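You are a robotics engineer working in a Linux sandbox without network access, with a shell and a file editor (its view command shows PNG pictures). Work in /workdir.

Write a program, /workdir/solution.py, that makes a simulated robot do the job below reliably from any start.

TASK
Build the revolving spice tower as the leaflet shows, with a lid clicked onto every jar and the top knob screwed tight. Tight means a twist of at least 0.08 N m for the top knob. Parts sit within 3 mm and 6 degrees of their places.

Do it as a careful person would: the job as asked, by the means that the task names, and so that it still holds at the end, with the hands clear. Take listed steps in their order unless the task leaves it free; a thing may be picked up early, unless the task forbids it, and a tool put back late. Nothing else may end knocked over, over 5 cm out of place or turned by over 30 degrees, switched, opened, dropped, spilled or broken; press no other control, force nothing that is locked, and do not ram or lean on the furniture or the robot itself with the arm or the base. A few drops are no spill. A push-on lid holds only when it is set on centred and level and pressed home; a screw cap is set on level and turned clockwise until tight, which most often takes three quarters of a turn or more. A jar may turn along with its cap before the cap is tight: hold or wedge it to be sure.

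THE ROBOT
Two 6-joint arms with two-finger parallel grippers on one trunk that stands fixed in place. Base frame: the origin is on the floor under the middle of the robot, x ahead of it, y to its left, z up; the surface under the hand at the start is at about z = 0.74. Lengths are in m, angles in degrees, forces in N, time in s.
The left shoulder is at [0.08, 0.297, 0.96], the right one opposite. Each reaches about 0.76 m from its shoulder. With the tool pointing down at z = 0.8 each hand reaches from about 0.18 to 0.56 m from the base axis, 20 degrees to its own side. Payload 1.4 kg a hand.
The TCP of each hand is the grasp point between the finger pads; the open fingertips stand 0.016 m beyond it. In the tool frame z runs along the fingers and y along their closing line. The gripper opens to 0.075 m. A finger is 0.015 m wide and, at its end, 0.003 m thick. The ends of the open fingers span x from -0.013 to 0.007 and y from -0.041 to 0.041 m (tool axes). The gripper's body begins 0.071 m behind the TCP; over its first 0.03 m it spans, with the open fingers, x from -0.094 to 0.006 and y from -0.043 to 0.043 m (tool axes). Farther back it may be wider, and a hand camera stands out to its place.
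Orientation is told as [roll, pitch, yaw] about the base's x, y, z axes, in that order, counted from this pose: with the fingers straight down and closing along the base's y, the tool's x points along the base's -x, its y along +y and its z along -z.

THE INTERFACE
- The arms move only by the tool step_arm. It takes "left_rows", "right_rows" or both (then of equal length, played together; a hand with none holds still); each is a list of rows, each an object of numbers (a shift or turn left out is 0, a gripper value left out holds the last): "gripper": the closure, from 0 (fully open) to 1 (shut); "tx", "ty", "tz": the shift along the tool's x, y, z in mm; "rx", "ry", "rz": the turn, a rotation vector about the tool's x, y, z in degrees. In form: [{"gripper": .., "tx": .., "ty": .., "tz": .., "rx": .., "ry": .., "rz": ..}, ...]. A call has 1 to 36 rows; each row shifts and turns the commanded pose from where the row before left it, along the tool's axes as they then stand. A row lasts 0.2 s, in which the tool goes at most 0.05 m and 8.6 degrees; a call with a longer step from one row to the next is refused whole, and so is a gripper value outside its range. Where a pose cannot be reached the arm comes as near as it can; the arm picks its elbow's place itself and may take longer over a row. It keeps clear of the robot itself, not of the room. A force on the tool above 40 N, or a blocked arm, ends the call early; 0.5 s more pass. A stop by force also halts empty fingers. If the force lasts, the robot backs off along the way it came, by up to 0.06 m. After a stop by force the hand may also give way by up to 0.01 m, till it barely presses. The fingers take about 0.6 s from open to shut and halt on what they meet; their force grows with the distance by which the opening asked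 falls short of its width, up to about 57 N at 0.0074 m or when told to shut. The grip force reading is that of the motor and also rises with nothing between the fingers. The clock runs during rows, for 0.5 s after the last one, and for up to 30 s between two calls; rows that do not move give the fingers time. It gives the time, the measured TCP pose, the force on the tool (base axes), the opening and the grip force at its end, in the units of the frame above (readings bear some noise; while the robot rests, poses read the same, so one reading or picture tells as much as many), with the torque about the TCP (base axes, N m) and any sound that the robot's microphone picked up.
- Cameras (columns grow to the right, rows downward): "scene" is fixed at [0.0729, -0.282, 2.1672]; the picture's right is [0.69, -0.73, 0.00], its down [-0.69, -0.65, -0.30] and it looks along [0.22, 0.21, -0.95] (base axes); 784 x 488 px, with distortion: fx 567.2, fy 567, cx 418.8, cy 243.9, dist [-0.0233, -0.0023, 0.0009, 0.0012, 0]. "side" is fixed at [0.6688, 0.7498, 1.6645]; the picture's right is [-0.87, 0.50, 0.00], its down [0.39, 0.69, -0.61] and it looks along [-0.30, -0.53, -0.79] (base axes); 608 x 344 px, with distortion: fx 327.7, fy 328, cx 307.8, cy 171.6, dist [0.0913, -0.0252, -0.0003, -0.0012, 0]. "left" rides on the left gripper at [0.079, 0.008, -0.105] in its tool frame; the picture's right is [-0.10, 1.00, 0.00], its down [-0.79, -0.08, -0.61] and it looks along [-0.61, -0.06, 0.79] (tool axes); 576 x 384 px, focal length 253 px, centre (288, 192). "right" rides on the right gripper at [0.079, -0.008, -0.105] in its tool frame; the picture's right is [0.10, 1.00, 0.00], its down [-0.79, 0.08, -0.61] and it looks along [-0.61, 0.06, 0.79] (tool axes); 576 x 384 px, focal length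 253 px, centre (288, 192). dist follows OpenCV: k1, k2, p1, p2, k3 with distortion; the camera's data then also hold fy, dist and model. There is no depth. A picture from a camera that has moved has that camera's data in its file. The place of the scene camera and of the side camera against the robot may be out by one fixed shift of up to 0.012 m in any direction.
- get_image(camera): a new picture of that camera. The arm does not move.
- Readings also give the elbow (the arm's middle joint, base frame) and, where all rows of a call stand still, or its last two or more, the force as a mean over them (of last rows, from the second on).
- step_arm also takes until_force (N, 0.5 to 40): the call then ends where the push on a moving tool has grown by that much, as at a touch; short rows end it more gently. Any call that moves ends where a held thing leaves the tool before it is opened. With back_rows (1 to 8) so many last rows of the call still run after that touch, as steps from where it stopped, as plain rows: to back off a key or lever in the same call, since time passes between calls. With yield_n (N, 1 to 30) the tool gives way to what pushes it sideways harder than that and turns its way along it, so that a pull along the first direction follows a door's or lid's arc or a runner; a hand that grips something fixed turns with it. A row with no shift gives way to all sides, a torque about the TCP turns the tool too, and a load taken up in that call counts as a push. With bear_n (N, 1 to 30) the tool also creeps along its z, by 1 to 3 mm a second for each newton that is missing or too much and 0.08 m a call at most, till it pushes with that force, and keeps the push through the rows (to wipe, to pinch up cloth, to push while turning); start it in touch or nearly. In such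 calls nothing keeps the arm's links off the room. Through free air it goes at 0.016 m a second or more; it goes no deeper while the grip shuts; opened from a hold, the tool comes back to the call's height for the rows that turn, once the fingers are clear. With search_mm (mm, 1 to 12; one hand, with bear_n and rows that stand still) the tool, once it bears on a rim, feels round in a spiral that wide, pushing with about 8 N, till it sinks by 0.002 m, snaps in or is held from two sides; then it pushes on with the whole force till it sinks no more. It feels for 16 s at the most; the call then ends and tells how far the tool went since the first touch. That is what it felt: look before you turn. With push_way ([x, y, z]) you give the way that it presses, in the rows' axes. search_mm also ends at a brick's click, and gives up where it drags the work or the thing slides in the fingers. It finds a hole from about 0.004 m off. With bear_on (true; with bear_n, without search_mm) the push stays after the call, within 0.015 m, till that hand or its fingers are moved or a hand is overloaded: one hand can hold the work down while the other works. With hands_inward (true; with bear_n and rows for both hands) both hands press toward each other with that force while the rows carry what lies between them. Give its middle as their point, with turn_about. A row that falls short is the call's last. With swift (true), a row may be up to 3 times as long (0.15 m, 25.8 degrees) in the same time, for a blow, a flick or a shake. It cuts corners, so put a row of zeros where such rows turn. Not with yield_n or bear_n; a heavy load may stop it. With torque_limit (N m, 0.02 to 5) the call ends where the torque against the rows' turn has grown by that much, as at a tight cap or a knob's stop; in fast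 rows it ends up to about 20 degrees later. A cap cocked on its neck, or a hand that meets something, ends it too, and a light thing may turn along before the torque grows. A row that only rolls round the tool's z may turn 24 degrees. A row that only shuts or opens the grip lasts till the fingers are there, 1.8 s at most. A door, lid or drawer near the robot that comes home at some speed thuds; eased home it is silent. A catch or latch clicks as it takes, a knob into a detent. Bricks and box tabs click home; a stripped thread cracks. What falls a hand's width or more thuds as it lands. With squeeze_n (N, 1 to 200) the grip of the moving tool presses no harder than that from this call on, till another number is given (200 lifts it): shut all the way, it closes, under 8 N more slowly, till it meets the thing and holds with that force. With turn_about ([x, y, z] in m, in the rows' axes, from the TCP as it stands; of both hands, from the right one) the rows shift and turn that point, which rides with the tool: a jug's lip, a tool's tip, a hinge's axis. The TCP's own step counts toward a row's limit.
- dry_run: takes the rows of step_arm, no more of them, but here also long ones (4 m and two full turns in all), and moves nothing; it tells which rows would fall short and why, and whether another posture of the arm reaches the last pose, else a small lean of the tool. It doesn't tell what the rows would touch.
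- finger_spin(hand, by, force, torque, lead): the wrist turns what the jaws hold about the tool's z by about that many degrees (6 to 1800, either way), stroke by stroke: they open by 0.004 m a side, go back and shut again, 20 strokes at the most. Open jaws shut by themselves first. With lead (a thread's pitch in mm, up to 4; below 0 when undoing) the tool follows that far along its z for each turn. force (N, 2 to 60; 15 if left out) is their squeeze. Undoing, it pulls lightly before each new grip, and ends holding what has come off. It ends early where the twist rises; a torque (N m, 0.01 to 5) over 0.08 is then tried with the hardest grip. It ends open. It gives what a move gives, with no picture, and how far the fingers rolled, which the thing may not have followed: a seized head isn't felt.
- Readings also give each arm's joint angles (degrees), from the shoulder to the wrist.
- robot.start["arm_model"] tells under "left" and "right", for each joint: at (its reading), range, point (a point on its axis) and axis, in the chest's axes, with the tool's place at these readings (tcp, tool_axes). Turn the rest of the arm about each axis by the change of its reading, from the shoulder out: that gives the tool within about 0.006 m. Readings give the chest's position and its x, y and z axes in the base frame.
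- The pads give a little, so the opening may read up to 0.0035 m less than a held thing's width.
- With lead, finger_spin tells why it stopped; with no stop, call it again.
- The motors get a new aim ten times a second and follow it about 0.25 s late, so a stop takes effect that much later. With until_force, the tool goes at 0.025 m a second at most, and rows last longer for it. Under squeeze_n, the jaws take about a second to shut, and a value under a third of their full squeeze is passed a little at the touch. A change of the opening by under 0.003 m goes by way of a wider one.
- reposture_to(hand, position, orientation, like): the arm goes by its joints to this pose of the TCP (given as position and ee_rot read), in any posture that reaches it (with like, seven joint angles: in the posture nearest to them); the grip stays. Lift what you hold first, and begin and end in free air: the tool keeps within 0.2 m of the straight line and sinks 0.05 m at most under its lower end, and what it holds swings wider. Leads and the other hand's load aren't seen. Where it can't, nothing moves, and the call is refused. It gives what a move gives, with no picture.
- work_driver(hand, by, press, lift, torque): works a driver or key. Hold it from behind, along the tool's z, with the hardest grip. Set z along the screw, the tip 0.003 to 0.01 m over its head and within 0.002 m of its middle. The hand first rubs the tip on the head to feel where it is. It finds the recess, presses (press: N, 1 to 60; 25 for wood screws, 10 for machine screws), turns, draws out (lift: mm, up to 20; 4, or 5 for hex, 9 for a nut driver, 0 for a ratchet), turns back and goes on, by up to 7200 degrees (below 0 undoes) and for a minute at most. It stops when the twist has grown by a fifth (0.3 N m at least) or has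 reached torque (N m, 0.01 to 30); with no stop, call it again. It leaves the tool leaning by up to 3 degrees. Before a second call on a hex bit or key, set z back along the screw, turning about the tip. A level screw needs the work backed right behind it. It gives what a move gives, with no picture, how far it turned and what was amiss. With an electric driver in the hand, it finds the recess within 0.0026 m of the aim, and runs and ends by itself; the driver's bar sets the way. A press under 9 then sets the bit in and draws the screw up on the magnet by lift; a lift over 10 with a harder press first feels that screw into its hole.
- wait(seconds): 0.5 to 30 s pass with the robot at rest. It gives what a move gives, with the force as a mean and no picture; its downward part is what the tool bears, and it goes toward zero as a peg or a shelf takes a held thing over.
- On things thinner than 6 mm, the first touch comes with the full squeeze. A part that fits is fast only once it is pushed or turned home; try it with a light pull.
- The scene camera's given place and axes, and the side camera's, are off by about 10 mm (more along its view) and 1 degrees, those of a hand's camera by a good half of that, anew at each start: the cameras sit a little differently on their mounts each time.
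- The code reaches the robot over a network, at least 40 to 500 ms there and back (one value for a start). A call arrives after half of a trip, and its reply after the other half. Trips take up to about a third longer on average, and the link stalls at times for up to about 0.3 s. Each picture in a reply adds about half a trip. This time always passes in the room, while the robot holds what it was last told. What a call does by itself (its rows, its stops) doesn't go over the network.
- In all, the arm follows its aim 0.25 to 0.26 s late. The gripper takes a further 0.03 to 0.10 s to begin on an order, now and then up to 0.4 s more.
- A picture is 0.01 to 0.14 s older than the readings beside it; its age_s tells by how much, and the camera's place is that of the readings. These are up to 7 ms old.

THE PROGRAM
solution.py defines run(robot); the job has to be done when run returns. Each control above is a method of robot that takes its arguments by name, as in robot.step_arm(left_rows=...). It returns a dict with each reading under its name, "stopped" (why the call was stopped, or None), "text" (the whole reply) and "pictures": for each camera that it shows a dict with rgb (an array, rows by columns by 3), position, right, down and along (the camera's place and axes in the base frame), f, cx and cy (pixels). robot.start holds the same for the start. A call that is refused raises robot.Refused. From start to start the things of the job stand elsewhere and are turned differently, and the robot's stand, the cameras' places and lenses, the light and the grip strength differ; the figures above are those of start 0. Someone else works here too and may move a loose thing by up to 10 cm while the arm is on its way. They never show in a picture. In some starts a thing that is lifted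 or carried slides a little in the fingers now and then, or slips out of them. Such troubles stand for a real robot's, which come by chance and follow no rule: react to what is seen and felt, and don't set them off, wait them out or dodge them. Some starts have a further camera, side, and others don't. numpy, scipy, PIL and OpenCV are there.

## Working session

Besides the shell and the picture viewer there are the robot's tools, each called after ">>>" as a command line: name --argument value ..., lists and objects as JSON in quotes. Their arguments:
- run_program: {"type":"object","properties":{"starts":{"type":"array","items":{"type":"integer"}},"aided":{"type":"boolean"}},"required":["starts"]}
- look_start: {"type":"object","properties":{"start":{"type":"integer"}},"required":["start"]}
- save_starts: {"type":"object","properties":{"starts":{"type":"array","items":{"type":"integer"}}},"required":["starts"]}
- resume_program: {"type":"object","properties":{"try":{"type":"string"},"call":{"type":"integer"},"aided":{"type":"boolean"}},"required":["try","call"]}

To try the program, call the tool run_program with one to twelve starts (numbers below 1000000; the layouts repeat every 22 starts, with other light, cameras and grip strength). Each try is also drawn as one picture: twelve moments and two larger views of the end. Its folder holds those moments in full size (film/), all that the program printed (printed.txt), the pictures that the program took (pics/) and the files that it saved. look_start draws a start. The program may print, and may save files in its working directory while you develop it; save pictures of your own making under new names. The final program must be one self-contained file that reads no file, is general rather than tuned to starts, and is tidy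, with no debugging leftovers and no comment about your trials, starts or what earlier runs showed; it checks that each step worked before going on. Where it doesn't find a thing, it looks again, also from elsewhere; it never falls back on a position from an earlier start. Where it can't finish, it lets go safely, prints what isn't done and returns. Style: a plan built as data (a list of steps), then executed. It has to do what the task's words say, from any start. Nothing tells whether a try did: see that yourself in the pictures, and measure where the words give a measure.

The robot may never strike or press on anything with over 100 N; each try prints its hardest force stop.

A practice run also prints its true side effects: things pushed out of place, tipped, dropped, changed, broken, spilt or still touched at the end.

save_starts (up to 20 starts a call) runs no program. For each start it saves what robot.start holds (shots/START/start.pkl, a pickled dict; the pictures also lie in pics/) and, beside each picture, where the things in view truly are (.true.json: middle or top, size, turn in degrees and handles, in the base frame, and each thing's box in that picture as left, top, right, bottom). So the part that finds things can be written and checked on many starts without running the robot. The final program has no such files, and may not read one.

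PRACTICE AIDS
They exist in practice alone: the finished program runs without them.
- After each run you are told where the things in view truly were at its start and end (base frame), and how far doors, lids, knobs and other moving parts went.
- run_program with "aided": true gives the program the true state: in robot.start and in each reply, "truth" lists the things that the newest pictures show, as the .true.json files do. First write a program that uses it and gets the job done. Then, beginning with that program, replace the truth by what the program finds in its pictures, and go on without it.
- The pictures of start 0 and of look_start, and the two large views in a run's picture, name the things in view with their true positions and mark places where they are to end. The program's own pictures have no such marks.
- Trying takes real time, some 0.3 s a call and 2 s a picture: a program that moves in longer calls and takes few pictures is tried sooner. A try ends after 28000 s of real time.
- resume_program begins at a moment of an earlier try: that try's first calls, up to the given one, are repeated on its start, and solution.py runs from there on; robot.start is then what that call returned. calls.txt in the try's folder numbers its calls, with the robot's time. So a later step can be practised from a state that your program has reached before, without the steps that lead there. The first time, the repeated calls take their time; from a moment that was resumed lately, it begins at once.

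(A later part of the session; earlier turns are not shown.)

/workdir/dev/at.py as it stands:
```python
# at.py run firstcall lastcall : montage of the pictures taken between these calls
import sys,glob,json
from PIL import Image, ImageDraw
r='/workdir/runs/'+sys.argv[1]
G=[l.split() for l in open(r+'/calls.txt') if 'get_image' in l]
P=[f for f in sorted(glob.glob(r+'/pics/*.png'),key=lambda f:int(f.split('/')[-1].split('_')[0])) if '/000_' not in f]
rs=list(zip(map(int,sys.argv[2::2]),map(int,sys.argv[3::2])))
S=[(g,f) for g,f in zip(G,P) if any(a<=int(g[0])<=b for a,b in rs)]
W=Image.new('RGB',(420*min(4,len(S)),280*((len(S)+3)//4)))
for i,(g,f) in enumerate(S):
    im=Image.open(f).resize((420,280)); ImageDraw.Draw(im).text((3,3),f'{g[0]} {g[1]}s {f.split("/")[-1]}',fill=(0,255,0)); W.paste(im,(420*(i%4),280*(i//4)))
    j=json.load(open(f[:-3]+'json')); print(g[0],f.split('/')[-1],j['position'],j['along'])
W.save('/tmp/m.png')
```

View /tmp/m.png

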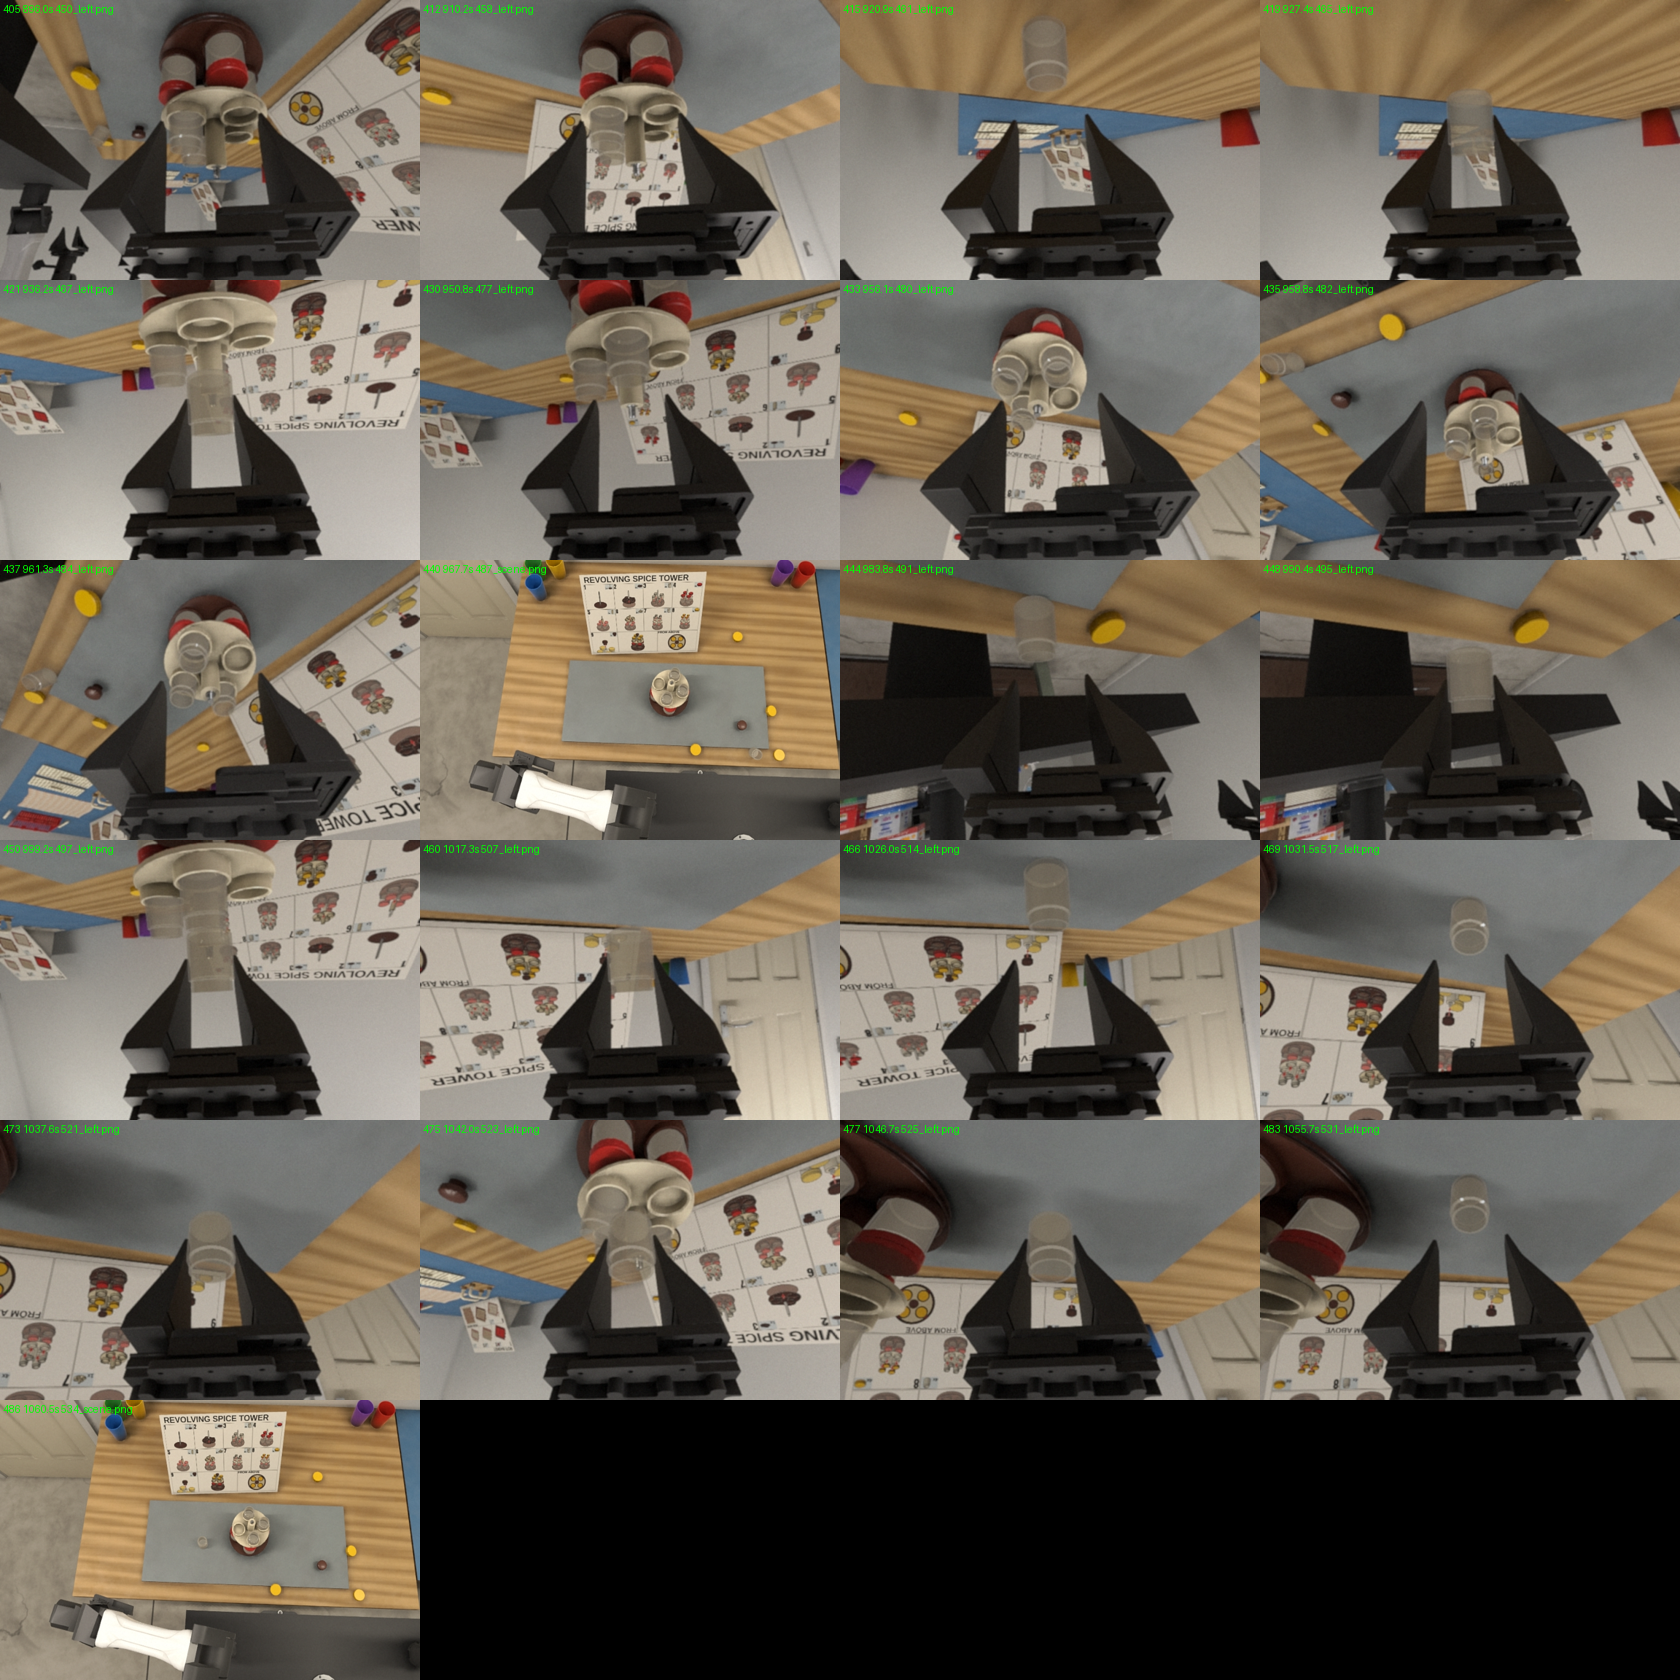

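```bash
cd /workdir; python3 dev/at.py 038_start255 490 557; sed -n 60,290p src/finder.py
```

```text
490 538_right.png [0.3218, 0.0341, 0.9262] [0.5147, 0.8306, -0.2125]
497 545_right.png [0.2652, 0.0869, 0.9289] [0.7949, 0.5672, -0.2156]
503 551_left.png [0.2983, 0.3796, 0.9179] [0.7562, 0.127, -0.6419]
507 555_left.png [0.2984, 0.3803, 0.9175] [0.7576, 0.1324, -0.6391]
509 557_left.png [0.27, 0.2683, 0.99] [0.8455, -0.2591, -0.467]
519 568_left.png [0.2639, 0.2187, 0.9884] [0.8763, 0.1031, -0.4705]
528 577_left.png [0.28, 0.2536, 1.0143] [0.7665, -0.0769, -0.6377]
531 580_left.png [0.339, 0.4125, 0.9496] [0.3934, -0.8661, -0.3085]
538 587_left.png [0.2547, 0.1302, 0.952] [0.8179, 0.4703, -0.3313]
541 590_left.png [0.2083, 0.7377, 0.954] [0.0121, 0.137, -0.9905]
544 594_left.png [0.3007, 0.2105, 1.0802] [0.6037, 0.1803, -0.7766]
546 596_left.png [0.2327, 0.2771, 1.0893] [0.5205, -0.193, -0.8317]
548 598_left.png [0.3346, 0.3326, 1.0773] [0.4306, -0.4788, -0.7651]
550 600_left.png [0.2445, 0.5778, 1.0648] [-0.1237, 0.7625, -0.635]
552 602_left.png [0.0921, 0.6074, 1.0761] [0.1199, 0.6944, -0.7096]
554 604_left.png [0.0709, 0.642, 1.064] [0.6107, 0.4643, -0.6415]
557 607_scene.png [0.1112, 0.2911, 1.8625] [0.2679, 0.0082, -0.9634]

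    def inside_table(self, points):
        return np.min([self.behind_front(points), points[..., 1] - self.ys[0], self.ys[-1] - points[..., 1]], 0)

    def standing(self, shape, base, middle):
        """The poses in which a part may stand about here on a base of this radius, also astride the mat's edge."""
        depth = self.mat.depth(middle)
        spins = [rot_z(a) for a in np.radians(np.arange(0, 90, 6) if len(shape.pockets) else [0])]
        levels = [MAT_Z] * int(depth > -0.025) + [TABLE_Z] * int(depth < 0.025 - base)
        poses = [pose(spin, (*middle[:2], z)) for z in levels for spin in spins]
        for span in (1.05, 1.35, 1.8) if -base - 0.03 < depth < 0.015 else ():
            tilt = math.asin(min((MAT_Z - TABLE_Z) / (span * base), 0.5))
            R = rot(np.cross(UP, self.mat.outward(middle)) * tilt)
            place = (*middle[:2] - R[:2, 2] * shape.height / 2, TABLE_Z + base * math.sin(tilt))
            poses += [pose(R @ spin, place) for spin in spins]
        return poses

    def postures(self, shape, middle):
        """Groups of poses in which a part may rest about here: standing, on its side and upside down."""
        yield self.standing(shape, shape.base, middle)
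        if shape.radius < 0.05:
            turns = [rot_z(a) @ rot_y(math.pi / 2) for a in np.radians(np.arange(0, 360, 15))]
            levels = set(self.ground(middle + level_shifts(0.02, 0.02)))
            yield [pose(R, (*middle[:2], z + shape.radius) - R[:, 2] * shape.height / 2) for z in levels for R in turns]
            yield [T @ shape.flip for T in self.standing(shape, shape.crown, middle)]

    def slack(self, part):
        """Stands a part exactly plumb where it must be, and tells how its pose is still free."""
        shape, depth = part.shape, self.mat.depth(min(part.place, part.top, key=lambda end: end[2]))
        over, base = (shape.flip, shape.crown) if part.axis[2] < 0 else (np.eye(4), shape.base)
        if abs(part.axis[2]) > math.cos(0.003 / base) and not 0.004 - base < depth < -0.002:
            level = MAT_Z if depth > -0.003 else TABLE_Z
            part.T = pose(upright(part.T @ over)[:3, :3], (*part.middle[:2], level)) @ over
            return 1, 1, FIRM, FIRM, FIRM, 1 if len(shape.pockets) else FIRM
        return 1, 1, 0.002, 0.1, 0.1, 0.1

    def settle(self, part):
        """Raises a part that was fitted as sunk into the bench."""
        points = np.vstack(hull_points(part))
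        part.T = shifted(part.T, UP * max(self.ground(points).min() - points[:, 2].min(), 0))

    def share(self, view, colour):
        """For each pixel: how surely it shows a part of this colour, and whether that can be told there."""
        if colour not in ("glass", "cream"):
            return colour_share(view.image, colour), view.free
        rows, columns = view.free.shape
        coarse = view.on_plane(grid(np.arange(0.5, rows, 2), np.arange(0.5, columns, 2))[:, ::-1], MAT_Z - 0.004)
        on_mat, on_table = (cv2.resize(d.reshape(rows // 2, -1).astype(np.float32), (columns, rows))
                            for d in (self.mat.depth(coarse), self.inside_table(coarse)))
        mat, wood = (on_mat > 0.006) & (view.free > 0), (on_mat < -0.008) & (on_table > 0.004) & (view.free > 0)
        soft = cv2.GaussianBlur(view.image, (0, 0), 1.2)
        share = ramp(warmth(soft), 0.29, 0.22)
        if mat.sum() > 100:
            usual = np.median(soft[mat], 0)
            paler = np.maximum(ramp(warmth(soft) - warmth(usual), 0.015, 0.04), ramp(soft[..., 0] / usual[0], 1.3, 1.6))
            share = np.where(mat, paler, share)
        return share, (mat | wood).astype(np.float32)


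def upright(T):
    """T turned the shortest way, about its origin, till its z axis points up."""
    lean = np.cross(T[:3, 2], UP)
    return nudged(T, np.r_[0, 0, 0, unit(lean) * math.atan2(np.linalg.norm(lean), T[2, 2])])


def match(part, views, others, shifts=np.zeros((1, 3))):
    """From 0 to 1, how plainly the views show the part when it is moved by each of the shifts.

    Where a view has a map of patches, the part must also fill its patch and end where that ends.
    """
    edged, edges, filled, fills = np.zeros(len(shifts)), 1.0, 0, 0
    for view in views:
        points, _, normals, kinds, tint = open_edges(view, part, others)
        if len(points) < 8:
            continue
        weight, some = math.sqrt(len(points)), slice(None, None, len(points) // 90 + 1)
        points, normals, kinds = points[some], np.float32(normals[some]), kinds[some]
        uv = view.project(apply(part.T, points))
        if len(shifts) > 1:
            moved = np.stack([view.project(apply(part.T, points) + MM * e) - uv for e in np.eye(3)])
            uv = uv + np.tensordot(shifts / MM, moved, 1)
        uv = np.float32(uv).reshape(len(shifts), -1, 2)
        contrast = edge_contrast(view, uv, normals, kinds, tint)
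        plain = (kinds == CREASE) | (kinds == PALE_RIM)
        along = normals[plain, ::-1] * np.float32([1, -1])
        contrast[:, plain] -= edge_contrast(view, uv[:, plain], along, kinds[plain], tint)
        light = sample(view.image, uv[len(uv) // 2]).mean()
        edged += np.tanh(contrast / (1 + 0.07 * light)).mean(1) * weight
        edges += weight
        rim = (kinds >= RIM) & (points[:, 2] < 0.1)
        if view.patches is not None and rim.any():
            inner, outer = (sample(view.patches, uv[:, rim] + k * normals[rim]) for k in (-2, 3))
            filled += (inner - outer).mean(1) * weight
            fills += (np.abs(inner) + np.abs(outer)).mean(1) * weight
    return edged / edges if np.ndim(fills) == 0 else (edged / edges + filled / (fills + 8)) / 2


def upturned(part, view):
    """What speaks for a part's being upside down: little, unless it is a lid that shows its dark hollow."""
    if part.shape.colour not in ("red", "yellow"):
        return -0.05
    hollow = Shape("hollow", "dark", 0, [(0, 0, part.shape.radius / MM - 3, 0, 0, 0.1)])
    return match(Part(hollow, part.T), [view], [], grid([-0.7, 0, 0.7], [-0.7, 0, 0.7], [0, 0.7]) * MM).max() - PLAIN


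def slide_to_match(part, views, others, shifts):
    scores = match(part, views, others, shifts)
    part.T = shifted(part.T, shifts[scores.argmax()])
    return scores.max()


def level_shifts(span, step):
    line = np.arange(-span, span + step / 2, step)
    return grid(line, line, [0])


def fit_pose(part, views, others, slack, reaches=(4, 3, 2.5), frame=None, riders=()):
    """Nudges a part onto its edges and those of the parts it bears, and tells how plainly it then shows.

    slack is how far it may shift along, and turn about, the axes of the frame (the base's if left out).
    """
    start, loose = part.T, np.diag(np.asarray(slack, float))
    if frame is not None:
        R = frame[:3, :3]
        loose = np.block([[R, np.cross(R.T, part.place - frame[:3, 3]).T], [0 * R, R]]) @ loose
    firmness = np.linalg.inv(loose).T @ np.linalg.inv(loose)
    for reach in reaches:
        H, g = firmness, firmness @ difference(part.T, start)
        for seen in filter(None, (sight(view, thing, others, reach) for view in views for thing in (part, *riders))):
            miss, _, J = seen.misses()
            J[:, 3:] += np.cross(seen.thing.place - part.place, J[:, :3])
            weight = 1 / (1 + (4 * miss / reach) ** 2) / seen.noise ** 2
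            H, g = H + J.T * weight @ J, g + J.T * weight @ miss
        twist, pivot = -np.linalg.solve(H, g), part.place
        for thing in (part, *riders):
            thing.T = shifted(turned(thing.T, pivot, twist[3:]), twist[:3])
    return match(part, views, others)[0]


def best_views(views, place, count=5):
    showing = [view for view in views if view.shows(view.project(place[None]))[0]]
    return sorted(showing, key=lambda v: (v.camera != "scene") * np.linalg.norm(v.eye - place) / v.f[0])[:count]


def recognise(site, shapes, place, views, others, disturbed):
    """Parts of these shapes in their best poses about here, each with how plainly it shows."""
    views, results = best_views(views, place), []
    for groups in zip(*(site.postures(shape, place) for shape in shapes)):
        for shape, poses in zip(shapes, groups):
            guesses = [Part(shape, T) for T in poses]
            scores = [slide_to_match(part, views, others, level_shifts(0.02, 0.0025)) for part in guesses]
            for k in np.argsort(scores)[-3:]:
                fit_pose(guesses[k], views, others, site.slack(guesses[k]))
                score = fit_pose(guesses[k], views, others, site.slack(guesses[k]))
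                results.append((score - 0.15 * guesses[k].upside_down, guesses[k]))
        if results and not disturbed and max(score for score, _ in results) > CERTAIN:
            break
    return results


def hull_points(part):
    a = np.linspace(0, 2 * np.pi, 16, endpoint=False)
    return [apply(part.T, np.vstack([np.stack([x + outer * np.cos(a), y + outer * np.sin(a), z + 0 * a], 1)
                                     for z in (bottom, top)])) for x, y, outer, _, bottom, top in part.shape.tubes]


def with_patches(site, view, colour, known):
    """The view with a map: 1 on this colour where no known part explains it, -1 off it, 0 where unsure."""
    masked, view = copy.copy(view), copy.copy(view)
    masked.free = view.free.copy()
    for corners in (c for part in known if part.in_sight(view) for c in hull_points(part)):
        masked.cover(corners)
    share, sure = site.share(masked, colour)
    view.patches = np.float32((2 * share - 1) * sure)
    return view


def likely_places(site, shape, views):
    """Where the views agree on a patch of about the shape's size, best first."""
    total, weight = 0, 0.3
    spots = site.floor + UP * min(shape.height / 2, 0.02) * (shape.radius < 0.05)
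    for view in views:
        patch = sample(view.patches, view.project(spots)) * unit(view.eye - spots)[..., 2] ** 4
        total, weight = total + np.maximum(patch, 0), weight + np.abs(patch)
    disc = cv2.getStructuringElement(cv2.MORPH_ELLIPSE, (2 * int(shape.radius / 0.004) + 1,) * 2)
    heat = cv2.filter2D(total / weight * (site.inside_table(spots) > -0.01), -1, disc / disc.sum())
    heat = cv2.GaussianBlur(heat, (0, 0), 1)
    peaks = (heat == cv2.dilate(heat, disc, iterations=2)) & (heat > (0.15 if shape.radius < 0.05 else 0.4))
    return list(spots[peaks][np.argsort(-heat[peaks])])


def overlap(a, b):
    return np.linalg.norm((a.middle - b.middle)[:2]) < (a.shape.radius + b.shape.radius) * 0.8


def rival_poses(part, others, disturbed):
    """Other poses that a part may be in: as it was also made out, or end for end if it lies or was disturbed."""
    poses = [part.T]
    for other in (part, *others):
        if other.shape is part.shape and part.shape.radius < 0.05 and overlap(part, other):
            ends = [other.T, other.T @ part.shape.flip][:2 if disturbed or other.axis[2] < 0.7 else 1]
            for T in ends:
                agreements = np.array(poses)[:, :3, 2] @ T[:3, 2]
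                if (np.abs(agreements) if part.shape is SPACER else agreements).max() < 0.85:
                    poses.append(T)
    return poses[1:]


def find_parts(site, views, wanted, known=()):
    """Looks for one part of each shape in wanted; a second round finds those that a neighbour outshone."""
    found, wanted = [], list(wanted)
    for group in SEARCH_ORDER * 2:
        shapes = [shape for shape in group if shape in wanted]
        if not shapes:
            continue
        others = [*known, *found]
        marked = [with_patches(site, view, shapes[0].colour, others) for view in views]
        places = likely_places(site, shapes[0], marked)[:sum(wanted.count(s) for s in shapes) + 3]
        results = [result for place in places for result in recognise(site, shapes, place, marked, others, bool(known))]
        results.sort(key=lambda result: -result[0])
        for score, part in results:
            if score > PLAIN and part.shape in wanted and not any(overlap(part, p) for p in [*known, *found]):
                part.rivals = rival_poses(part, [other for mark, other in results if mark > score - 0.12], bool(known))
                wanted.remove(part.shape)
                found.append(part)
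    return found
```

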